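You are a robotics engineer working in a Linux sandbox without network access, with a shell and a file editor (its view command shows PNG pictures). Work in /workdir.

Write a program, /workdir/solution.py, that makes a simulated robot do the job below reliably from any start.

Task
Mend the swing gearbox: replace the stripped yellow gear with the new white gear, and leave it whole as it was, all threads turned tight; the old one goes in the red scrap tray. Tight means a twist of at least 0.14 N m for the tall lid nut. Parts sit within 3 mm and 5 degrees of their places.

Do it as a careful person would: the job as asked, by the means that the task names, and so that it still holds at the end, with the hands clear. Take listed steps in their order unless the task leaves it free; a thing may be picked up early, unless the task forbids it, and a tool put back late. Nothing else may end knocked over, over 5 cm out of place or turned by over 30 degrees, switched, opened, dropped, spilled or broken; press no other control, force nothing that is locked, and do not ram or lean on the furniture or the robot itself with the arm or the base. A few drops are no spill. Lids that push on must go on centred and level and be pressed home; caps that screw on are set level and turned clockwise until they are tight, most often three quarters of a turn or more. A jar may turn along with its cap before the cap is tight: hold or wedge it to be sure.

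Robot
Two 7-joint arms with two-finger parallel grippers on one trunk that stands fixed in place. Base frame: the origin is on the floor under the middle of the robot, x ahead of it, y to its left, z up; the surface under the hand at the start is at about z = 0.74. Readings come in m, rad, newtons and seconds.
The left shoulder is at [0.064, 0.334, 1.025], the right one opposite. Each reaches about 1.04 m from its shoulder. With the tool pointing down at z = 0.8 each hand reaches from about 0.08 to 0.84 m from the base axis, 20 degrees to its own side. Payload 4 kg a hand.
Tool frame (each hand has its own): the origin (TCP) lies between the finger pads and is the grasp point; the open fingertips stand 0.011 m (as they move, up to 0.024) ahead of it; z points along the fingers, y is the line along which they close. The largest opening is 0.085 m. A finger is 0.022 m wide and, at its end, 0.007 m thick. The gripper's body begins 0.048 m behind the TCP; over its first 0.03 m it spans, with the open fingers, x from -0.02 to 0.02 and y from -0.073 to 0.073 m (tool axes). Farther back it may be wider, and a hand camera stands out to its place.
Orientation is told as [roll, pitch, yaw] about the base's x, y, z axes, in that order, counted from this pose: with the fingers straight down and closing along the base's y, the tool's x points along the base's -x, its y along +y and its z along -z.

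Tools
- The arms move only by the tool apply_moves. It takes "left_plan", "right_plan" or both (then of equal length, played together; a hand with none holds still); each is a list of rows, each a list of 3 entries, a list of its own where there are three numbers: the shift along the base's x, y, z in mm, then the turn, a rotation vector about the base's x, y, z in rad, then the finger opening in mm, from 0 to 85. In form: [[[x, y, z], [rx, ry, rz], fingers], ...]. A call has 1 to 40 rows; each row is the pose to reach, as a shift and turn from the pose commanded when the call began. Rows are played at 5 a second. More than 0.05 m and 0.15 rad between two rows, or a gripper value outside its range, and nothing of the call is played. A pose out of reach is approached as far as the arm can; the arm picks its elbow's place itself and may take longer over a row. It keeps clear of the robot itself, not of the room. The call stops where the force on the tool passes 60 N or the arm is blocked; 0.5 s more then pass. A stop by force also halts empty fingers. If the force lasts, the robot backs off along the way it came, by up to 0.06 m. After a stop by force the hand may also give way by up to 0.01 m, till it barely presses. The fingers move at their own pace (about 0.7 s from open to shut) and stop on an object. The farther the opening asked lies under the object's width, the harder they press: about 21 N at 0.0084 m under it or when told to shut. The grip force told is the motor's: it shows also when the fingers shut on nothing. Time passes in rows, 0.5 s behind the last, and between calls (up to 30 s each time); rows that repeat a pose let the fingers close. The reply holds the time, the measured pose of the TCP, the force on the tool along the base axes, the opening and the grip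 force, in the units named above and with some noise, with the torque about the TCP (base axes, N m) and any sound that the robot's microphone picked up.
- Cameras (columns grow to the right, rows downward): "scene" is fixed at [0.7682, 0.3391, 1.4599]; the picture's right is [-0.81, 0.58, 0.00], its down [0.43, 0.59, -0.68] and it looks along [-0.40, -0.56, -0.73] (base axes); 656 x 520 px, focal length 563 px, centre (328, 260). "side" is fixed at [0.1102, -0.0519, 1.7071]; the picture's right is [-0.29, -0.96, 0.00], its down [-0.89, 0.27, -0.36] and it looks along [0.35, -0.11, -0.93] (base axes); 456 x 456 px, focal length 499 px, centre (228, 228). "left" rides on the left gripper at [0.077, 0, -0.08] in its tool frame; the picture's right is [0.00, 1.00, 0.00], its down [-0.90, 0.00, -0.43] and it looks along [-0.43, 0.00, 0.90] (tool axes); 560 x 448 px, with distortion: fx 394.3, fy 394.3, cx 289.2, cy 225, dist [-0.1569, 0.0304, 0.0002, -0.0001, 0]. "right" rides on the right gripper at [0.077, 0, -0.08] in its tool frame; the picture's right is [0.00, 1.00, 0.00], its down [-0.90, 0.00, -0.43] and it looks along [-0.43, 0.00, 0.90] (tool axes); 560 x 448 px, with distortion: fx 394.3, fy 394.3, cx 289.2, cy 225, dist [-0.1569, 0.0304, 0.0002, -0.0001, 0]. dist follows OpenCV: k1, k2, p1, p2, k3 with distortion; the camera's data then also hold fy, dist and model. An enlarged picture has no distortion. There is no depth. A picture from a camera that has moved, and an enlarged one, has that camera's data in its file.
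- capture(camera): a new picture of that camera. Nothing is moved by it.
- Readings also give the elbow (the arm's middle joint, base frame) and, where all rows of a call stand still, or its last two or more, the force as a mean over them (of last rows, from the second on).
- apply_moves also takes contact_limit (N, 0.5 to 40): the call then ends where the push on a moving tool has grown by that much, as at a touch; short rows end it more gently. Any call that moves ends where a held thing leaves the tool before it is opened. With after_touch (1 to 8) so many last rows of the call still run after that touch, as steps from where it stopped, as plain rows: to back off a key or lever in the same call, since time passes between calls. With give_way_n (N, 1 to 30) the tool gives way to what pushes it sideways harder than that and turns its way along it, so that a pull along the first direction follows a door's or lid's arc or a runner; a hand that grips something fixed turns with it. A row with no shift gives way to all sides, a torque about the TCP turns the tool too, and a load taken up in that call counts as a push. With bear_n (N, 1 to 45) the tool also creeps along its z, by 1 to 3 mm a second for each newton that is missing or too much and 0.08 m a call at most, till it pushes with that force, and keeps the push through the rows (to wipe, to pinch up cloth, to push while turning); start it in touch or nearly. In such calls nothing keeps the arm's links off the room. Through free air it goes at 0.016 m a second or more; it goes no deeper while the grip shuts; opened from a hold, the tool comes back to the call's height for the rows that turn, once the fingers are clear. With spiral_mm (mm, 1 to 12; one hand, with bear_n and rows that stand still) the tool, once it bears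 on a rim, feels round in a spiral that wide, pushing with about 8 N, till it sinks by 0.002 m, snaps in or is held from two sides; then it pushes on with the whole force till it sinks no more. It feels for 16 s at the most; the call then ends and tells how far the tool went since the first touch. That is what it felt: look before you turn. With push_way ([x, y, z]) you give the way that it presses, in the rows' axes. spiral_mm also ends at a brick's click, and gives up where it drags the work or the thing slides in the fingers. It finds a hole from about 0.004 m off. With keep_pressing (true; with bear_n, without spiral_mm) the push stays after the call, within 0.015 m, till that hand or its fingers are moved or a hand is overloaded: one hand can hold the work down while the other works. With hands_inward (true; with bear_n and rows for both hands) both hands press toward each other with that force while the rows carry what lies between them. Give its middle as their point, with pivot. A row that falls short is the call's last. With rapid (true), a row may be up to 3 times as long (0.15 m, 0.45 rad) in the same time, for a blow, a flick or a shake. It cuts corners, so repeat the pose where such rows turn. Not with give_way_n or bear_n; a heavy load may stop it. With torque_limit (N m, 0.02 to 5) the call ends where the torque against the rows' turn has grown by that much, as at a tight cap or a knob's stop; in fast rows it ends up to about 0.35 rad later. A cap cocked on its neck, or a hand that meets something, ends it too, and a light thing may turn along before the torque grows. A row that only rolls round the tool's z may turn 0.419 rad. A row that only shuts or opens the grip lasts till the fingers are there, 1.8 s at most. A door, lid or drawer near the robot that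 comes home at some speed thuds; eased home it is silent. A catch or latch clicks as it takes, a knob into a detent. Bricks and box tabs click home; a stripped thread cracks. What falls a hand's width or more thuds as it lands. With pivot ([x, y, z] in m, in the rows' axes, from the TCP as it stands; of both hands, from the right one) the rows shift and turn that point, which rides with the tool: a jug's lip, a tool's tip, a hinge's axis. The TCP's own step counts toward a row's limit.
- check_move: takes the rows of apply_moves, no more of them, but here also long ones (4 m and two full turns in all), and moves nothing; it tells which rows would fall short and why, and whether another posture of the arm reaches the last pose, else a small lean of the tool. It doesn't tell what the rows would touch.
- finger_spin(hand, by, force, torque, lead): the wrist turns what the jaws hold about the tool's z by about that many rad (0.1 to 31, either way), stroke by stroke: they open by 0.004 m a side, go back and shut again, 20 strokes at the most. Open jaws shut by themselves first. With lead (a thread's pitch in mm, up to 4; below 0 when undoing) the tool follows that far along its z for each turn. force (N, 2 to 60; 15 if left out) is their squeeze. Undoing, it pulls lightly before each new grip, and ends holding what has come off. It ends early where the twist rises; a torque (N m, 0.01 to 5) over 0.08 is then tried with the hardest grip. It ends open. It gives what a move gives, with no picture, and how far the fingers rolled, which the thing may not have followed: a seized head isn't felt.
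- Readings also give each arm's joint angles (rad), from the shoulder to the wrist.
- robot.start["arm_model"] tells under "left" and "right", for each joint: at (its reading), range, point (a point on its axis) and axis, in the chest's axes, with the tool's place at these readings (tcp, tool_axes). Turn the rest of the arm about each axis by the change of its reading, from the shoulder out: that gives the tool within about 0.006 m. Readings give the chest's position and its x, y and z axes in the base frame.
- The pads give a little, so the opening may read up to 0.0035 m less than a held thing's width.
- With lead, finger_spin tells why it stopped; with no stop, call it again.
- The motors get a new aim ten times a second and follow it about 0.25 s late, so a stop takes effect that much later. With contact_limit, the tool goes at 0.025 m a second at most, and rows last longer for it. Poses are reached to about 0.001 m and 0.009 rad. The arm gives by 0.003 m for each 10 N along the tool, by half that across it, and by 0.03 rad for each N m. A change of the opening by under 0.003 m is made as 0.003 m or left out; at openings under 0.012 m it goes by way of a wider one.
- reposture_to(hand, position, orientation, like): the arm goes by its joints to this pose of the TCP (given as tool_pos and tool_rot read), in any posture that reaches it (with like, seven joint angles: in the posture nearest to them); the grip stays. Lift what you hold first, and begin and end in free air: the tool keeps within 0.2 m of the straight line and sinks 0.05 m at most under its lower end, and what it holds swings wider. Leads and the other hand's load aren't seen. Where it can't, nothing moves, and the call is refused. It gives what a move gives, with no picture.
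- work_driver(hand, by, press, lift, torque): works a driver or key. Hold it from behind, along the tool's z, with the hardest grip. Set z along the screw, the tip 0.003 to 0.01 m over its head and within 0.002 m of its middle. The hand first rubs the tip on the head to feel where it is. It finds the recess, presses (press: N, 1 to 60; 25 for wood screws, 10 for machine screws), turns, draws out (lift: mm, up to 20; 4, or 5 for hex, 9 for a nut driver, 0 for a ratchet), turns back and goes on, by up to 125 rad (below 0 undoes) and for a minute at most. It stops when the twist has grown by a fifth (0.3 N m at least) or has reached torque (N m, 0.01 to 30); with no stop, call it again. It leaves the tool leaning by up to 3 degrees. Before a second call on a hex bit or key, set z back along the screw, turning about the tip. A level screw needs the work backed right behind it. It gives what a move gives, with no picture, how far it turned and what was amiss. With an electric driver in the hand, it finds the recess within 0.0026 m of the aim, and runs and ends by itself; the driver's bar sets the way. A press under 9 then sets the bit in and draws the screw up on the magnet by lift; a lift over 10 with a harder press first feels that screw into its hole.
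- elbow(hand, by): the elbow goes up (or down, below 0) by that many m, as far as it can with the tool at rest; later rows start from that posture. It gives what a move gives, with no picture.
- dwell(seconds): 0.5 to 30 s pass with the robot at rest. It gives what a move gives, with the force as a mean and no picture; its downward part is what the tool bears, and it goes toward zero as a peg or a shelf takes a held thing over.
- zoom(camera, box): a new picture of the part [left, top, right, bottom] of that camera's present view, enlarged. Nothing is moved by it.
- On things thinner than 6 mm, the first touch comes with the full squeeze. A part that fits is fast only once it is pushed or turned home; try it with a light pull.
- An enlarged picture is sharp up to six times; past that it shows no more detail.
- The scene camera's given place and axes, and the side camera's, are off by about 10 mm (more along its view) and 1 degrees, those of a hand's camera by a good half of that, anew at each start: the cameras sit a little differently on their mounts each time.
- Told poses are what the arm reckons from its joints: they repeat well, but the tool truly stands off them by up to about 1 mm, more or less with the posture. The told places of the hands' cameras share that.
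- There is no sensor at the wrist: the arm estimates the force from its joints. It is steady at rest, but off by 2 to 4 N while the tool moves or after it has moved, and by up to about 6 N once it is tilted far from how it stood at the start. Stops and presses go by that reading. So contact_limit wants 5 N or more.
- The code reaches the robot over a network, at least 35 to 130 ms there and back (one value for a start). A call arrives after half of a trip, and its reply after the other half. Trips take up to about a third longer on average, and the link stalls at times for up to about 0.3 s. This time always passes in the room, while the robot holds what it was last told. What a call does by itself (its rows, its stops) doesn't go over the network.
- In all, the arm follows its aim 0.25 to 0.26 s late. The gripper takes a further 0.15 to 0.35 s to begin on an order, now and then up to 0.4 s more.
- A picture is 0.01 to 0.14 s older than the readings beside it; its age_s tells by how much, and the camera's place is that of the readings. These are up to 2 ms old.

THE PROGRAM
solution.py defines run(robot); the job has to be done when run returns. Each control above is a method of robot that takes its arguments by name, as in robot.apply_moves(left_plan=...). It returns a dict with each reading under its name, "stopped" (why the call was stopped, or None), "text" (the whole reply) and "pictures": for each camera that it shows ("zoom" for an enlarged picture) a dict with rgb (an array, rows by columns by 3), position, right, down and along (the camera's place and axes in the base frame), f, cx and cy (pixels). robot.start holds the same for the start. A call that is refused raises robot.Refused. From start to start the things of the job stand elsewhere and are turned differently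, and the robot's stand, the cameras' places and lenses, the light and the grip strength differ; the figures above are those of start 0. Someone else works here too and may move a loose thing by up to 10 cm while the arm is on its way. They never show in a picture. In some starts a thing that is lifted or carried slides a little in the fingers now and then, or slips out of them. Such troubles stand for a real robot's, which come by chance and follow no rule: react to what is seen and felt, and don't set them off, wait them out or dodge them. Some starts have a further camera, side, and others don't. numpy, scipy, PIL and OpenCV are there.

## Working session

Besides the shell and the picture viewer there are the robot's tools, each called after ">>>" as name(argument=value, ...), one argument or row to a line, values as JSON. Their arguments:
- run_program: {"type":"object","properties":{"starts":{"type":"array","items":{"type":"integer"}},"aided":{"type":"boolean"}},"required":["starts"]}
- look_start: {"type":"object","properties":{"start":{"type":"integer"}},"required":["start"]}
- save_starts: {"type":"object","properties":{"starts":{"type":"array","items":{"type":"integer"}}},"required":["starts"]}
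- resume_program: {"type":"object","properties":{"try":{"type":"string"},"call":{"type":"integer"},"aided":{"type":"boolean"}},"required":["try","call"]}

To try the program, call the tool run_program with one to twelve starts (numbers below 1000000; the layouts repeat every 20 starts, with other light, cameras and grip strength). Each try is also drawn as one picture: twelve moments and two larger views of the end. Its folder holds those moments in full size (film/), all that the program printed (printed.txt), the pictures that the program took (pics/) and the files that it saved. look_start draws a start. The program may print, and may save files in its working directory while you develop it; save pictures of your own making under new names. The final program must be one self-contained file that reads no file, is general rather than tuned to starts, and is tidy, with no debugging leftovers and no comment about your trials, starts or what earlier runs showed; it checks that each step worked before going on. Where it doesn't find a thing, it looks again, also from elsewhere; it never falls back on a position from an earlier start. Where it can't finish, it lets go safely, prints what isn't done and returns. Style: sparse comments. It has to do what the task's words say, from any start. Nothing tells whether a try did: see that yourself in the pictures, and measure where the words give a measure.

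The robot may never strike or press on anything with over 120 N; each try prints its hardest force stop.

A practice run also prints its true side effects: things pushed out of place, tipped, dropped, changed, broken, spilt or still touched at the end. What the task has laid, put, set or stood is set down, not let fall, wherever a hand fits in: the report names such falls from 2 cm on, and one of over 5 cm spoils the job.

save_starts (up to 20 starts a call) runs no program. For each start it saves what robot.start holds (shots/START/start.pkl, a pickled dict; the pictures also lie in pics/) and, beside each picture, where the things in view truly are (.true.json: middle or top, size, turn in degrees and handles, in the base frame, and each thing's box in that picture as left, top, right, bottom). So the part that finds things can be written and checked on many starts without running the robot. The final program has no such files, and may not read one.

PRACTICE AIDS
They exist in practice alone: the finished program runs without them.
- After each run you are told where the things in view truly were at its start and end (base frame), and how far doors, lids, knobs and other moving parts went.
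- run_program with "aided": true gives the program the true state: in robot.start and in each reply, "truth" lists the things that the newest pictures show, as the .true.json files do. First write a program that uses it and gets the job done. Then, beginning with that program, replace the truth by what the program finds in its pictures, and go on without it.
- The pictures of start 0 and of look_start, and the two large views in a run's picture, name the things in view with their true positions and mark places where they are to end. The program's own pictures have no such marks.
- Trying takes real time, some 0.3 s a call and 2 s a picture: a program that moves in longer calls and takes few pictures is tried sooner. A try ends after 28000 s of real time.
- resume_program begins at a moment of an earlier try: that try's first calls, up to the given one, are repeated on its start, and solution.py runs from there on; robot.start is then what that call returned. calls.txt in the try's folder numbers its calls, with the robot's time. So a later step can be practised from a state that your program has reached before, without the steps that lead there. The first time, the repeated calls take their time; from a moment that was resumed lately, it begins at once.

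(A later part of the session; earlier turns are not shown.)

```bash
cd /workdir && cat src/z_dev.py dev/build.sh dev/lg.sh; ls runs | tail -5; nproc
```

```text
# ======== development only ========
import pickle, time, traceback
np.set_printoptions(precision=2, suppress=True, linewidth=200)
_LOG = open('log.txt', 'w'); _S = dict(t=0., ey=0., truth={}, views=[], job=None, n=0)
def log(*a): print('%6.1f #%d' % (_S['t'], _S['n']), *a, file=_LOG, flush=True)
def fmt(T): return 'None' if T is None else '%s r%s' % (T[:3, 3].round(2), np.r_[rotvec(spun(-heading(T)) @ T)[:2], heading(T)].round(3).tolist())
class _Robot:
    def __init__(s, r): s._r = r; s.start = r.start; s.Refused = r.Refused
    def __getattr__(s, name):
        f = getattr(s._r, name)
        def call(**kw):
            rep = f(**kw); _S['n'] += 1
            if 'time_s' in rep: _S['t'] = rep['time_s']
            for t in rep.get('truth', []):
                if 'centre' not in t: continue
                new = (tuple(t['centre']), t.get('yaw'), t.get('tilt')); old = _S['truth'].setdefault(t['name'], [])
                if new not in old[-(3 if 'nut' in t['name'] else 1):]:
                    if 'shorts' not in t['name']: log('        TRUE', t['name'], *new)
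                    old.append(new)
            if 'right_tool_pos' in rep:
                _S['ey'] = min(_S['ey'], rep['right_elbow'][1])
                extra = [l.replace('the force on the tool changed by as much as was asked; the commanded pose now', 'TOUCH')[:170] for l in rep['text'].split('\n') if l and not l.startswith(('left_', 'right_', 'chest', 'time_s', 'right joints'))]
                opt = {k: v for k, v in kw.items() if 'plan' not in k and k not in ('position', 'orientation', 'like', 'hand')}
                log('    ', name[:6], len(kw.get('right_plan', [])), opt or '', np.array(rep['right_tool_pos']) * 1000, np.array(rep['right_tool_rot']).tolist(),
                    'F', np.array(rep['right_contact_force']), 'Tz', rep['right_wrist_torque'][2], 'w%.1f g%.0f ey%.2f q7 %.2f' % (rep['right_grip_width'] * 1000, rep['right_grip_force'], rep['right_elbow'][1], rep['right_joint angles'][6]), *extra)
            elif name == 'check_move': log('    ', rep['text'])
            return rep
        return call
def _wrap(cls, name, show):
    f = getattr(cls, name)
    def g(self, *a, **k):
        pre = show(self, a, None, True)
        if pre: log(name, pre)
        r = f(self, *a, **k)
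        post = show(self, a, r, False)
        if post: log('  ->', name, post)
        return r
    setattr(cls, name, g)
for _n in ('take', 'put', 'seek', 'find_support', 'unscrew', 'screw', 'lower'):
    _wrap(Job, _n, lambda s, a, r, pre: a[0].name if pre else '%s %s %s' % (a[0].name, r, fmt(a[0].pose)))
_wrap(Job, 'track', lambda s, a, r, pre: None if pre else '%s %s %s' % (a[0].name, r, fmt(a[0].pose)))
_wrap(Job, 'sight', lambda s, a, r, pre: None if pre else '%s %s local %s' % (a[0].name, r, fmt(a[0].local)))
_wrap(Job, 'sight_held', lambda s, a, r, pre: '%s was %s' % (a[0].name, fmt(a[0].local)) if pre else '%s %s local %s' % (a[0].name, r, fmt(a[0].local)))
_names = {id(v): k for k, v in globals().items() if isinstance(v, Shape)}
_fit = fit
def fit(shape, start, views, *a, **k):
    m = _fit(shape, start, views, *a, **k)
    if not _S.get('quiet'): log('       fit', _names.get(id(shape)), '%.2f' % m.score, 'moved', (m.pose - start)[:3, 3])
    return m
def _quiet(name):
    f = globals()[name]
    def g(*a, **k):
        _S['quiet'] = True; t = time.process_time(); m = f(*a, **k); _S['quiet'] = False
        log('  ', name, '%.2f' % m.score, fmt(m.pose), '%.1fs' % (time.process_time() - t)); return m
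    globals()[name] = g
for _n in ('find_gearbox', 'find_oblong', 'calibrate', 'find_part'): _quiet(_n)
_view = Hand.view
def _viewlog(self, reply):
    v = _view(self, reply); job = _S['job']
    pic = dict(next(iter(reply['pictures'].values()))); pic['rgb'] = cv2.imencode('.png', np.asarray(pic['rgb']))[1]
    _S['views'].append(dict(n=_S['n'], t=_S['t'], pic=pic, hand=self.pose, aim=self.aim, w=self.width, fix=self.fix, held=self.held and self.held.name,
                            things=[(t.name, _names[id(t.shape)], t.pose) for t in job.things if t.local is not None], truth=reply.get('truth')))
    if 'zoom' not in reply['pictures']: log('      look', len(_S['views']) - 1, 'pose-aim', (self.pose - self.aim)[:3, 3], (rotvec(self.pose @ inverse(self.aim)) * 1000).round())
    return v
Hand.view = _viewlog
_init = Job.__init__
def _jinit(self, robot): _S['job'] = self; _init(self, robot)
Job.__init__ = _jinit
_run = run
def run(robot):
    try: _run(_Robot(robot))
    except BaseException: log(traceback.format_exc()); print(traceback.format_exc()[-600:])
    finally:
        print('t=%.0f elbow %.2f calls %d' % (_S['t'], _S['ey'], _S['n'])); pickle.dump(_S['views'], open('views.pkl', 'wb'))
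#!/bin/bash
cd /workdir
if [ "$1" = final ]; then cat src/[a-e]_*.py > solution.py; else cat src/[a-e]_*.py src/z_dev.py $1 > solution.py; fi
python3 -m py_compile solution.py && wc -l solution.py
#!/bin/bash
# lg.sh run from to
f=$(ls -d /workdir/runs/$1*)/log.txt
awk -v a=${2:-0} -v b=${3:-99999} '{n=$2; sub("#","",n); if (n+0>=a && n+0<=b) print}' $f | grep -v "${4:-zzzz}" | sed 's/  */ /g; s/apply_ //; s/contact_limit/cl/' | cut -c1-230
023_start36
023_start37
023_start38
023_start39
024_start0
2
```

>>> run_program(
  starts=[0,1,4,8,10,18],
  aided=true,
)

```text
start 0: the program ran to its end; ended at 187 s after 84 calls; force stops 0; side effects: gb knob is still touched; picture: runs/025_start0/film.png
truly, at the start (base frame, m): new white gear middle [0.273, -0.125, 0.75], turned -86.0 degrees; gearbox lid middle [0.39, -0.157, 0.816], turned -90.0 degrees; tall lid nut middle [0.39, -0.108, 0.822], turned -90.0 degrees; tall lid nut middle [0.39, -0.206, 0.822], turned -90.0 degrees; blue swing knob middle [0.39, -0.15, 0.851], turned -90.0 degrees; scrap top [0.413, -0.335, 0.744], turned -109.0 degrees; red scrap tray middle [0.413, -0.335, 0.754], turned -109.0 degrees; table fan motor middle [0.439, -0.147, 0.795], turned -90.0 degrees; gearbox parts board middle [0.355, 0.035, 0.75], turned -90.0 degrees; gearbox leaflet middle [0.683, -0.016, 0.873], turned -89.0 degrees
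truly, at the end (base frame, m): new white gear middle [0.273, -0.125, 0.75], turned -86.0 degrees; gearbox lid middle [0.39, -0.157, 0.816], turned -90.0 degrees; tall lid nut middle [0.39, -0.108, 0.822], turned -90.0 degrees; tall lid nut middle [0.39, -0.206, 0.822], turned -90.0 degrees; blue swing knob middle [0.275, 0.066, 0.775], turned 179.0 degrees; scrap top [0.413, -0.335, 0.744], turned -109.0 degrees; gearbox parts board middle [0.339, 0.033, 0.75], turned -88.0 degrees; table fan motor middle [0.439, -0.147, 0.795], turned -90.0 degrees; red work shorts middle [0.437, 0.395, 0.767], its own corners (two of the hem, then the upper outer ends) [[0.48, 0.357, 0.741], [0.475, 0.484, 0.741], [0.477, 0.425, 0.753], [0.526, 0.395, 0.741]], the middle of its top edge [0.461, 0.536, 0.774], 24% lying open; gearbox leaflet middle [0.683, -0.016, 0.873], turned -89.0 degrees; red scrap tray middle [0.413, -0.335, 0.754], turned -109.0 degrees
Not done: the knob would not go in its place.
t=187 elbow -0.34 calls 84

start 1: the program ran to its end; ended at 1247 s after 456 calls; force stops 0; side effects: none; picture: runs/025_start1/film.png
truly, at the start (base frame, m): new white gear middle [0.489, 0.003, 0.757], turned 14.0 degrees; gearbox lid middle [0.39, -0.157, 0.816], turned -90.0 degrees; tall lid nut middle [0.39, -0.108, 0.822], turned -90.0 degrees; tall lid nut middle [0.39, -0.206, 0.822], turned -90.0 degrees; blue swing knob middle [0.39, -0.15, 0.851], turned -90.0 degrees; scrap top [0.461, -0.374, 0.744], turned -56.0 degrees; red scrap tray middle [0.461, -0.374, 0.754], turned -56.0 degrees; table fan motor middle [0.439, -0.147, 0.795], turned -90.0 degrees; gearbox parts board middle [0.445, 0.107, 0.75], turned -115.0 degrees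; gearbox leaflet middle [0.725, -0.2, 0.873], turned -90.0 degrees
truly, at the end (base frame, m): new white gear middle [0.39, -0.15, 0.802], turned -88.0 degrees; gearbox lid middle [0.39, -0.157, 0.816], turned -90.0 degrees; tall lid nut middle [0.389, -0.108, 0.824], turned 143.0 degrees; tall lid nut middle [0.483, 0.042, 0.772], turned -62.0 degrees; blue swing knob middle [0.403, 0.165, 0.764], turned 178.0 degrees; stripped yellow gear middle [0.461, -0.375, 0.754], turned -85.0 degrees; scrap top [0.461, -0.374, 0.744], turned -56.0 degrees; table fan motor middle [0.439, -0.147, 0.795], turned -90.0 degrees; gearbox parts board middle [0.445, 0.107, 0.75], turned -115.0 degrees; red scrap tray middle [0.461, -0.374, 0.754], turned -56.0 degrees; gearbox leaflet middle [0.725, -0.2, 0.873], turned -90.0 degrees; red work shorts middle [0.437, 0.395, 0.767], its own corners (two of the hem, then the upper outer ends) [[0.48, 0.357, 0.741], [0.475, 0.484, 0.741], [0.477, 0.425, 0.753], [0.526, 0.395, 0.741]], the middle of its top edge [0.461, 0.536, 0.774], 24% lying open
Not done: the lid nut could not be put in its place.
t=1247 elbow -0.37 calls 456

start 4: the program ran to its end; ended at 102 s after 66 calls; force stops 0; side effects: none; picture: runs/025_start4/film.png
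truly, at the start (base frame, m): new white gear middle [0.251, 0.055, 0.757], turned 151.0 degrees; gearbox lid middle [0.39, -0.157, 0.816], turned -90.0 degrees; tall lid nut middle [0.39, -0.108, 0.822], turned -90.0 degrees; tall lid nut middle [0.39, -0.206, 0.822], turned -90.0 degrees; blue swing knob middle [0.39, -0.15, 0.851], turned -90.0 degrees; scrap top [0.349, -0.318, 0.744], turned -117.0 degrees; red scrap tray middle [0.349, -0.318, 0.754], turned -117.0 degrees; table fan motor middle [0.439, -0.147, 0.795], turned -90.0 degrees; gearbox leaflet middle [0.71, -0.158, 0.873], turned -92.0 degrees; gearbox parts board middle [0.36, 0.067, 0.75], turned -102.0 degrees
truly, at the end (base frame, m): new white gear middle [0.251, 0.055, 0.757], turned 151.0 degrees; gearbox lid middle [0.39, -0.157, 0.816], turned -90.0 degrees; tall lid nut middle [0.39, -0.108, 0.822], turned -90.0 degrees; tall lid nut middle [0.39, -0.206, 0.822], turned -90.0 degrees; blue swing knob middle [0.39, -0.15, 0.851], turned -90.0 degrees; scrap top [0.349, -0.318, 0.744], turned -117.0 degrees; gearbox parts board middle [0.36, 0.067, 0.75], turned -102.0 degrees; table fan motor middle [0.439, -0.147, 0.795], turned -90.0 degrees; red scrap tray middle [0.349, -0.318, 0.754], turned -117.0 degrees; red work shorts middle [0.437, 0.395, 0.767], its own corners (two of the hem, then the upper outer ends) [[0.48, 0.357, 0.741], [0.475, 0.484, 0.741], [0.477, 0.425, 0.753], [0.526, 0.395, 0.741]], the middle of its top edge [0.461, 0.536, 0.774], 24% lying open
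Not done: the new gear could not be taken.
t=102 elbow -0.54 calls 66

start 8: the program ran to its end; ended at 324 s after 201 calls; force stops 0; side effects: none; picture: runs/025_start8/film.png
truly, at the start (base frame, m): new white gear middle [0.565, 0.09, 0.762], turned -43.0 degrees; gearbox lid middle [0.39, -0.157, 0.816], turned -90.0 degrees; tall lid nut middle [0.39, -0.108, 0.822], turned -90.0 degrees; tall lid nut middle [0.39, -0.206, 0.822], turned -90.0 degrees; blue swing knob middle [0.39, -0.15, 0.851], turned -90.0 degrees; scrap top [0.439, -0.316, 0.744], turned -79.0 degrees; gearbox leaflet middle [0.723, -0.125, 0.873], turned -93.0 degrees; gearbox parts board middle [0.464, 0.077, 0.75], turned -59.0 degrees; table fan motor middle [0.439, -0.147, 0.795], turned -90.0 degrees; red scrap tray middle [0.439, -0.316, 0.754], turned -79.0 degrees
truly, at the end (base frame, m): new white gear middle [0.265, -0.151, 0.75], turned -38.0 degrees; gearbox lid middle [0.39, -0.157, 0.817], turned -90.0 degrees; tall lid nut middle [0.513, 0.226, 0.75], turned -19.0 degrees; tall lid nut middle [0.39, -0.206, 0.822], turned -90.0 degrees; blue swing knob middle [0.393, 0.075, 0.764], turned -172.0 degrees; scrap top [0.439, -0.316, 0.744], turned -79.0 degrees; table fan motor middle [0.439, -0.147, 0.795], turned -90.0 degrees; gearbox parts board middle [0.464, 0.077, 0.75], turned -59.0 degrees; gearbox leaflet middle [0.723, -0.125, 0.873], turned -93.0 degrees; red work shorts middle [0.437, 0.396, 0.767], its own corners (two of the hem, then the upper outer ends) [[0.48, 0.357, 0.741], [0.475, 0.484, 0.741], [0.478, 0.425, 0.753], [0.526, 0.395, 0.741]], the middle of its top edge [0.461, 0.536, 0.773], 24% lying open; red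 scrap tray middle [0.439, -0.316, 0.754], turned -79.0 degrees
Not done: the lid nut was not found.
t=324 elbow -0.34 calls 201

start 10: the program ran to its end; ended at 1199 s after 453 calls; force stops 0; side effects: none; picture: runs/025_start10/film.png
truly, at the start (base frame, m): new white gear middle [0.281, 0.013, 0.762], turned -148.0 degrees; gearbox lid middle [0.39, -0.207, 0.816], turned -90.0 degrees; tall lid nut middle [0.39, -0.158, 0.822], turned -90.0 degrees; tall lid nut middle [0.39, -0.256, 0.822], turned -90.0 degrees; blue swing knob middle [0.39, -0.2, 0.851], turned -90.0 degrees; scrap top [0.359, -0.409, 0.744], turned -85.0 degrees; red scrap tray middle [0.359, -0.409, 0.754], turned -85.0 degrees; table fan motor middle [0.439, -0.197, 0.795], turned -90.0 degrees; gearbox parts board middle [0.359, -0.015, 0.75], turned -106.0 degrees; gearbox leaflet middle [0.728, -0.214, 0.873], turned -94.0 degrees
truly, at the end (base frame, m): new white gear middle [0.39, -0.201, 0.802], turned -73.0 degrees; gearbox lid middle [0.389, -0.208, 0.817], turned -90.0 degrees; tall lid nut middle [0.389, -0.159, 0.824], turned 102.0 degrees; tall lid nut middle [0.407, -0.073, 0.772], turned -52.0 degrees; blue swing knob middle [0.308, 0.035, 0.764], turned -174.0 degrees; stripped yellow gear middle [0.359, -0.409, 0.754], turned -82.0 degrees; scrap top [0.359, -0.409, 0.744], turned -85.0 degrees; table fan motor middle [0.439, -0.197, 0.795], turned -90.0 degrees; gearbox parts board middle [0.359, -0.015, 0.75], turned -106.0 degrees; red scrap tray middle [0.359, -0.409, 0.754], turned -85.0 degrees; gearbox leaflet middle [0.728, -0.214, 0.873], turned -94.0 degrees; red work shorts middle [0.437, 0.345, 0.767], its own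 corners (two of the hem, then the upper outer ends) [[0.48, 0.307, 0.741], [0.475, 0.434, 0.741], [0.477, 0.375, 0.753], [0.526, 0.345, 0.741]], the middle of its top edge [0.461, 0.486, 0.774], 24% lying open
Not done: the lid nut could not be put in its place.
t=1199 elbow -0.38 calls 453

start 18: the program ran to its end; ended at 93 s after 66 calls; force stops 0; side effects: none; picture: runs/025_start18/film.png
truly, at the start (base frame, m): new white gear middle [0.277, 0.098, 0.757], turned -152.0 degrees; gearbox lid middle [0.39, -0.157, 0.816], turned -90.0 degrees; tall lid nut middle [0.39, -0.108, 0.822], turned -90.0 degrees; tall lid nut middle [0.39, -0.206, 0.822], turned -90.0 degrees; blue swing knob middle [0.39, -0.15, 0.851], turned -90.0 degrees; scrap top [0.393, -0.339, 0.744], turned -93.0 degrees; red scrap tray middle [0.393, -0.339, 0.754], turned -93.0 degrees; table fan motor middle [0.439, -0.147, 0.795], turned -90.0 degrees; gearbox parts board middle [0.382, 0.1, 0.75], turned -93.0 degrees; gearbox leaflet middle [0.661, -0.129, 0.873], turned -96.0 degrees
truly, at the end (base frame, m): new white gear middle [0.277, 0.098, 0.757], turned -152.0 degrees; gearbox lid middle [0.39, -0.157, 0.816], turned -90.0 degrees; tall lid nut middle [0.39, -0.108, 0.822], turned -90.0 degrees; tall lid nut middle [0.39, -0.206, 0.822], turned -90.0 degrees; blue swing knob middle [0.39, -0.15, 0.851], turned -90.0 degrees; scrap top [0.393, -0.339, 0.744], turned -93.0 degrees; gearbox parts board middle [0.382, 0.1, 0.75], turned -93.0 degrees; table fan motor middle [0.439, -0.147, 0.795], turned -90.0 degrees; red work shorts middle [0.437, 0.395, 0.767], its own corners (two of the hem, then the upper outer ends) [[0.48, 0.357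, 0.741], [0.475, 0.484, 0.741], [0.478, 0.425, 0.753], [0.526, 0.395, 0.741]], the middle of its top edge [0.461, 0.536, 0.774], 24% lying open
Not done: the new gear could not be taken.
t=93 elbow -0.34 calls 66
```

```bash
cd /workdir; dev/lg.sh 025_start0 28 90
```

```text
 54.6 #28 9 [ 460.2 12.9 1076.7] [0.002, 0.347, 1.573] F [-1.2 0.2 -2.2] Tz -0.1 w85.1 g0 ey-0.05 q7 -2.02
 54.6 #29 look 12 pose-aim [ 0.26 -0.54 0.32] [3. 2. 1.]
 54.6 #30 find_part 0.21 [606.13 -4.71 739.92] r[0.0, -0.0, 0.068] 0.8s
 57.7 #31 7 [ 460.2 -113.6 1076.1] [0.002, 0.347, 1.573] F [-0.9 0.2 -0.1] Tz -0.02 w85.1 g0 ey-0.10 q7 -1.83
 57.7 #32 look 14 pose-aim [ 0.16 -0.18 -0.3 ] [3. 2. 1.]
 57.7 #33 find_part 0.25 [ 705.43 -133.56 748.92] r[0.135, -0.591, -0.01] 0.9s
 61.2 #34 8 [ 280.4 -122.9 1076.4] [-0.003, 0.351, 1.571] F [-1.3 -0.6 -1.3] Tz 0.01 w85.1 g0 ey-0.20 q7 -2.23
 61.2 #35 look 16 pose-aim [ 0.38 -0.01 -0.2 ] [ 0. -2. 0.]
 61.2 #36 find_part 0.88 [ 272.74 -123.59 738.78] r[0.0, 0.0, 0.026] 0.8s
 64.6 #37 8 [272.8 -72.6 898.8] [-0.002, 0.553, 1.567] F [-1.6 1.4 -1.4] Tz -0.01 w85.1 g0 ey-0.04 q7 -2.25
 64.6 #38 look 18 pose-aim [-0. -0.18 0.22] [-2. -1. -3.]
 66.9 #40 7 [ 273.3 -150.4 905.6] [0.003, 0.051, 1.571] F [ 2.4 1.9 -1.9] Tz -0.18 w85.1 g0 ey-0.23 q7 -1.99
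 66.9 #41 look 20 pose-aim [0.15 0.55 0.33] [-1. 3. 1.]
 66.9 #42 find_part 0.82 [ 272.85 -123.99 740.33] r[0.001, 0.0, 0.027] 1.6s
 66.9 #42 -> seek new gear None [ 272.85 -123.99 740.33] r[0.001, 0.0, 0.027]
 66.9 #42 take knob
 73.0 #43 14 [ 389.9 -149.5 901.4] [-0.005, 0.004, -3.14] F [ 1. 0.5 -1.2] Tz 0.01 w46.5 g0 ey-0.21 q7 -0.24
 73.0 #44 look 22 pose-aim [-0.05 0.41 0. ] [ 3. -4. 1.]
 73.0 #45 fit GEARBOX 0.50 moved [-0.19 -0.14 -0.03]
 73.0 #45 fit GEARBOX 0.14 moved [ 0.7 -0.93 -0.01]
 73.0 #45 fit GEARBOX 0.15 moved [ 0.4 -0.8 0.01]
 73.0 #45 -> track gearbox True [ 389.82 -149.37 739.64] r[0.002, -0.0, -0.003]
 73.0 #45 fit KNOB 0.60 moved [ 0.16 -0.06 0.29]
 73.0 #45 fit KNOB 0.58 moved [ 0.02 -0.21 0.1 ]
 73.0 #45 -> sight knob True local [ 0.17 -0.06 99.29] r[-0.0, -0.0, -0.0]
 75.6 #46 2 [ 389.9 -149.5 901.5] [-0.005, 0.006, -3.142] F [ 1.1 0.4 -1.2] Tz 0.02 w33.9 g0 ey-0.21 q7 -0.24
 77.8 #47 8 {'cl': 7} [ 390.6 -149.8 874. ] [-0.005, 0.003, 3.142] F [-0.4 0.4 -2.2] Tz 0.2 w34.4 g0 ey-0.20 q7 -0.18
 79.5 #48 2 [ 390.6 -149.8 874.1] [-0.005, 0.005, -3.141] F [-0.4 0.2 -2.1] Tz 0.17 w19.9 g18 ey-0.20 q7 -0.18
 81.5 #49 TRUE blue swing knob (0.39, -0.15, 0.869) -93.0 2
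 81.5 #49 7 {'cl': 14} [ 390.4 -149.8 900. ] [-0.005, 0.005, 3.141] F [-0.5 0. -0.8] Tz -0.17 w19.9 g19 ey-0.21 q7 -0.22 heard: pop
 81.5 #49 -> take knob None [ 389.76 -149.67 864.82] r[0.002, -0.0, -0.004]
 81.5 #49 put knob
 84.6 #50 TRUE blue swing knob (0.293, 0.068, 0.88) 178.0 2
 84.6 #50 12 [293.2 68.8 910.9] [-0.002, 0.007, 1.583] F [ 0.1 1.7 -0.2] Tz 0.0 w19.9 g18 ey-0.08 q7 -2.13
 89.7 #51 TRUE blue swing knob (0.293, 0.068, 0.777) 177.0 2
 89.7 #51 22 {'cl': 10} [293.2 69.1 808.5] [-0.002, 0.005, 1.574] F [-0.2 1.1 0.1] Tz 0.03 w19.9 g18 ey-0.03 q7 -2.01
 89.7 #52 look 24 pose-aim [-0.13 0.28 -0.29] [-1. 1. -2.]
 89.7 #53 sight_held knob was [ 0.82 0.04 -35.17] r[-0.003, 0.005, 3.138]
 89.7 #53 fit KNOB 0.21 moved [ 0.03 0.17 -0.07]
 89.7 #53 -> sight_held knob 0.20832595 local [ 0.99 0.01 -35.24] r[-0.003, 0.005, 3.138]
 89.7 #53 fit BOARD 0.57 moved [-0.36 0.21 0. ]
 89.7 #53 fit PEGS 0.48 moved [-0.24 -0.04 0.07]
 89.7 #53 -> track board True [354.59 35.89 739.59] r[0.0, -0.0, -0.001]
 89.7 #53 lower knob
 91.5 #54 TRUE blue swing knob (0.292, 0.069, 0.772) 177.0 2
 91.5 #54 3 [292.7 69. 803.1] [-0.002, 0.005, 1.574] F [ 0.3 1.1 -0.1] Tz 0.08 w19.9 g18 ey-0.03 q7 -2.00
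 93.6 #55 TRUE blue swing knob (0.293, 0.068, 0.765) 177.0 2
 93.6 #55 10 {'cl': 6} [292.8 68.8 795.8] [-0.002, 0.005, 1.574] F [-0.6 1.2 1.9] Tz 0.02 w19.9 g18 ey-0.03 q7 -1.99 stopped in row 7 (right hand): TOUCH lies on the row's line, as far along as the tool got
 110.7 #56 TRUE blue swing knob (0.292, 0.066, 0.764) 177.0 1
 110.7 #56 TRUE gearbox parts board (0.355, 0.033, 0.75) -89.0 0
 110.7 #56 3 {'bear_n': 8, 'spiral_mm': 3} [291.6 66.3 794.9] [-0.014, 0.007, 1.58] F [ 3.9 -1.6 7.6] Tz 0.01 w19.9 g18 ey-0.03 q7 -2.00 the right tool went since the first touch: [-0.0014, -0.0025, -0.001]
 112.1 #57 TRUE blue swing knob (0.288, 0.066, 0.774) 177.0 0
 112.1 #57 TRUE gearbox parts board (0.351, 0.033, 0.75) -88.0 0
 112.1 #57 4 {'cl': 14} [288. 66.5 804.8] [-0.002, 0.009, 1.571] F [-0.5 -0.2 -0.6] Tz -0.18 w19.9 g18 ey-0.04 q7 -2.02
 112.1 #57 -> lower knob False [288.06 67.17 769.55] r[-0.001, -0.004, -1.574]
 113.3 #58 TRUE blue swing knob (0.288, 0.069, 0.774) 177.0 1
 113.3 #58 2 {'cl': 10} [288.5 69.5 804.7] [0.007, 0.003, 1.571] F [ 0. -0.3 -1.5] Tz -0.07 w19.9 g18 ey-0.04 q7 -2.02
 113.3 #59 look 26 pose-aim [-4.31 0.44 -4.02] [ 3. 9. -2.]
 113.3 #60 sight_held knob was [ 0.99 0.01 -35.24] r[-0.003, 0.005, 3.138]
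 113.3 #60 fit KNOB 0.23 moved [-0.1 0.1 -0.03]
 113.3 #60 -> sight_held knob 0.22791179 local [ 1.09 0.11 -35.28] r[-0.003, 0.006, 3.138]
 113.3 #60 fit BOARD 0.22 moved [ 0.06 -0.19 -0. ]
 113.3 #60 fit BOARD 0.55 moved [ 0.51 -0.06 0.02]
 113.3 #60 fit BOARD 0.26 moved [ 0.1 -0.54 0.02]
 113.3 #60 fit PEGS 0.52 moved [-0.19 -0.02 0.07]
 113.3 #60 -> track board False [350.41 34.3 739.68] r[0.0, -0.0, 0.032]
 115.5 #61 TRUE blue swing knob (0.285, 0.066, 0.879) 178.0 1
 115.5 #61 4 [285.4 65.9 909. ] [0.009, 0.005, 1.597] F [ 0.3 2.6 -1.2] Tz -0.02 w19.9 g18 ey-0.09 q7 -2.13
 120.5 #62 TRUE blue swing knob (0.285, 0.065, 0.776) 178.0 1
 120.5 #62 22 {'cl': 10} [285.4 64.8 806.7] [0.009, 0.005, 1.595] F [-0.5 1.9 -0.5] Tz 0.1 w19.9 g18 ey-0.04 q7 -2.00
 120.5 #63 TRUE blue swing knob (0.285, 0.065, 0.777) 178.0 1
 120.5 #63 look 28 pose-aim [-1.88 -0.28 -2.25] [ 0. 12. -10.]
 120.5 #64 sight_held knob was [ 1.09 0.11 -35.28] r[-0.003, 0.006, 3.138]
 120.5 #64 fit KNOB 0.19 moved [-0.12 0.05 0. ]
 120.5 #64 -> sight_held knob 0.19365545 local [ 1.14 0.23 -35.27] r[-0.003, 0.006, 3.138]
 120.5 #64 fit BOARD 0.61 moved [ 0.43 -0.34 -0. ]
 120.5 #64 fit PEGS 0.54 moved [ 0.27 0.26 -0.04]
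 120.5 #64 -> track board True [351.11 34.22 739.64] r[0.0, -0.0, 0.029]
 120.5 #64 lower knob
 122.3 #65 TRUE blue swing knob (0.288, 0.066, 0.771) 178.0 0
 122.3 #65 3 [287.7 65.7 801.4] [-0.004, 0.004, 1.597] F [ 0.1 3.6 -1.2] Tz 0.05 w19.9 g18 ey-0.04 q7 -1.99
 124.5 #66 TRUE blue swing knob (0.288, 0.066, 0.764) 178.0 0
 124.5 #66 10 {'cl': 6} [287.6 65.9 794.9] [-0.004, 0.005, 1.597] F [ 0. 2.8 -2.3] Tz 0.11 w19.9 g18 ey-0.03 q7 -1.99 stopped in row 8 (right hand): TOUCH lies on the row's line, as far along as the tool got
 141.7 #67 TRUE blue swing knob (0.284, 0.065, 0.764) 178.0 0
 141.7 #67 TRUE gearbox parts board (0.347, 0.032, 0.75) -89.0 0
 141.7 #67 3 {'bear_n': 8, 'spiral_mm': 3} [283.7 65.3 794.9] [-0.003, 0.007, 1.581] F [ 0.5 -2.9 8. ] Tz 0.03 w19.9 g17 ey-0.04 q7 -2.02 the right tool went since the first touch: [-0.0039, -0.0006, -0.0001]
 143.2 #68 TRUE blue swing knob (0.281, 0.066, 0.775) 179.0 0
 143.2 #68 TRUE gearbox parts board (0.345, 0.033, 0.75) -89.0 0
 143.2 #68 4 {'cl': 14} [281.5 65.9 804.8] [-0.003, 0.007, 1.599] F [ 0.9 0.7 -0.5] Tz -0.28 w19.9 g18 ey-0.04 q7 -2.02
 143.2 #68 -> lower knob False [281.36 66.79 769.52] r[-0.0, -0.001, -1.546]
 144.8 #69 TRUE blue swing knob (0.286, 0.066, 0.877) 180.0 0
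 144.8 #69 4 [286.6 66.3 906.9] [0.0, 0.007, 1.616] F [ 0.6 1. -1.7] Tz -0.05 w19.9 g17 ey-0.09 q7 -2.13
 149.8 #70 TRUE blue swing knob (0.286, 0.066, 0.774) 179.0 0
 149.8 #70 22 {'cl': 10} [286. 66.5 804.7] [0.0, 0.009, 1.616] F [-0.5 0.3 -0.9] Tz 0.14 w19.9 g18 ey-0.04 q7 -2.01
 149.8 #71 TRUE blue swing knob (0.286, 0.066, 0.775) 179.0 0
 149.8 #71 look 30 pose-aim [-2.22 1.23 -4.16] [-2. 3. 13.]
 149.8 #72 TRUE blue swing knob (0.286, 0.066, 0.774) 179.0 0
 149.8 #72 sight_held knob was [ 1.14 0.23 -35.27] r[-0.003, 0.006, 3.138]
 149.8 #72 fit KNOB 0.21 moved [ 0.02 0. -0.01]
 149.8 #72 -> sight_held knob 0.20858473 local [ 1.14 0.21 -35.28] r[-0.001, 0.005, 3.138]
 149.8 #72 fit BOARD 0.21 moved [ 0.55 -0.23 0. ]
 149.8 #72 fit BOARD 0.32 moved [-0.2 -0.03 -0.01]
 149.8 #72 fit BOARD 0.34 moved [-0.4 -0.84 -0.03]
 149.8 #72 fit PEGS 0.27 moved [-0.3 0.13 -0. ]
 149.8 #72 -> track board False [344.41 39.51 739.61] r[0.0, -0.0, 0.024]
 152.2 #73 TRUE blue swing knob (0.281, 0.071, 0.878) 179.0 0
 152.2 #73 4 [280.9 71.5 908.6] [0.0, 0.007, 1.615] F [-1.3 2.1 -0.9] Tz -0.07 w19.9 g18 ey-0.09 q7 -2.14
 157.2 #74 TRUE blue swing knob (0.281, 0.071, 0.776) 179.0 0
 157.2 #74 22 {'cl': 10} [281.2 71.4 806.8] [0.0, 0.005, 1.614] F [-0.2 1.8 -0.4] Tz 0.15 w19.9 g18 ey-0.04 q7 -2.03
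 157.2 #75 look 32 pose-aim [-0.94 0.55 -2.19] [-1. 2. 16.]
 157.2 #76 TRUE blue swing knob (0.281, 0.071, 0.777) 179.0 0
 157.2 #76 sight_held knob was [ 1.14 0.21 -35.28] r[-0.001, 0.005, 3.138]
 157.2 #76 fit KNOB 0.18 moved [0.06 0.19 0.01]
 157.2 #76 -> sight_held knob 0.18331353 local [ 1.32 0.14 -35.28] r[0.0, 0.005, 3.138]
 157.2 #76 fit BOARD 0.31 moved [0.5 0.1 0.02]
 157.2 #76 fit BOARD 0.59 moved [0.36 0.11 0.04]
 157.2 #76 fit BOARD 0.21 moved [ 0.21 -0.03 -0. ]
 157.2 #76 fit PEGS 0.53 moved [-0.06 -0.39 0.07]
 157.2 #76 -> track board False [344.7 33.23 739.72] r[0.0, -0.0, 0.022]
 159.6 #77 TRUE blue swing knob (0.282, 0.064, 0.88) 179.0 0
 159.6 #77 4 [281.8 64.6 910.3] [0.004, 0.007, 1.606] F [-1.9 1.3 -2.2] Tz 0.0 w19.9 g18 ey-0.09 q7 -2.14
 164.6 #78 TRUE blue swing knob (0.281, 0.064, 0.777) 179.0 0
 164.6 #78 22 {'cl': 10} [281.3 64.1 807.5] [-0.001, 0.002, 1.606] F [ 0.3 -1.1 -0.3] Tz 0.16 w19.9 g18 ey-0.04 q7 -2.01
 164.6 #79 TRUE blue swing knob (0.281, 0.064, 0.778) 179.0 0
 164.6 #79 look 34 pose-aim [-0.88 -0.39 -1.33] [ 3. -2. 10.]
 164.6 #80 sight_held knob was [ 1.32 0.14 -35.28] r[0.0, 0.005, 3.138]
 164.6 #80 fit KNOB 0.19 moved [-0.03 -0.04 -0.01]
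 164.6 #80 -> sight_held knob 0.19475323 local [ 1.28 0.16 -35.29] r[0.0, 0.004, 3.138]
 164.6 #80 fit BOARD 0.54 moved [0.08 0.61 0.01]
 164.6 #80 fit PEGS 0.44 moved [ 0.26 0.24 -0.03]
 164.6 #80 -> track board True [345.05 34.08 739.7 ] r[0.0, -0.0, 0.026]
 164.6 #80 lower knob
 166.4 #81 TRUE blue swing knob (0.282, 0.066, 0.772) 179.0 0
 166.4 #81 3 [282.6 65.8 802.8] [-0.001, 0.002, 1.606] F [-0.2 -1.2 -1. ] Tz 0.17 w19.9 g18 ey-0.04 q7 -2.01
 168.8 #82 TRUE blue swing knob (0.282, 0.065, 0.764) 179.0 0
 168.8 #82 10 {'cl': 6} [282.3 65.2 794.7] [-0.001, 0.002, 1.606] F [ 0.9 0.4 -0.1] Tz 0.01 w19.9 g18 ey-0.04 q7 -2.00 stopped in row 8 (right hand): TOUCH lies on the row's line, as far along as the tool got
 186.0 #83 TRUE blue swing knob (0.279, 0.065, 0.764) 178.0 0
 186.0 #83 TRUE gearbox parts board (0.342, 0.032, 0.75) -89.0 0
 186.0 #83 3 {'bear_n': 8, 'spiral_mm': 3} [278.7 65.4 794.6] [0.0, 0.003, 1.585] F [ 1. -2.7 9.3] Tz 0.02 w19.9 g18 ey-0.04 q7 -2.03 the right tool went since the first touch: [-0.0035, 0.0, -0.0001]
 187.4 #84 TRUE blue swing knob (0.275, 0.066, 0.775) 179.0 0
 187.4 #84 TRUE gearbox parts board (0.339, 0.033, 0.75) -88.0 0
 187.4 #84 4 {'cl': 14} [275.4 66. 805.6] [0.0, 0.002, 1.611] F [-2. 0.4 -1.8] Tz -0.18 w19.9 g17 ey-0.05 q7 -2.03
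 187.4 #84 -> lower knob False [275.19 67.21 770.31] r[0.0, 0.002, -1.534]
```

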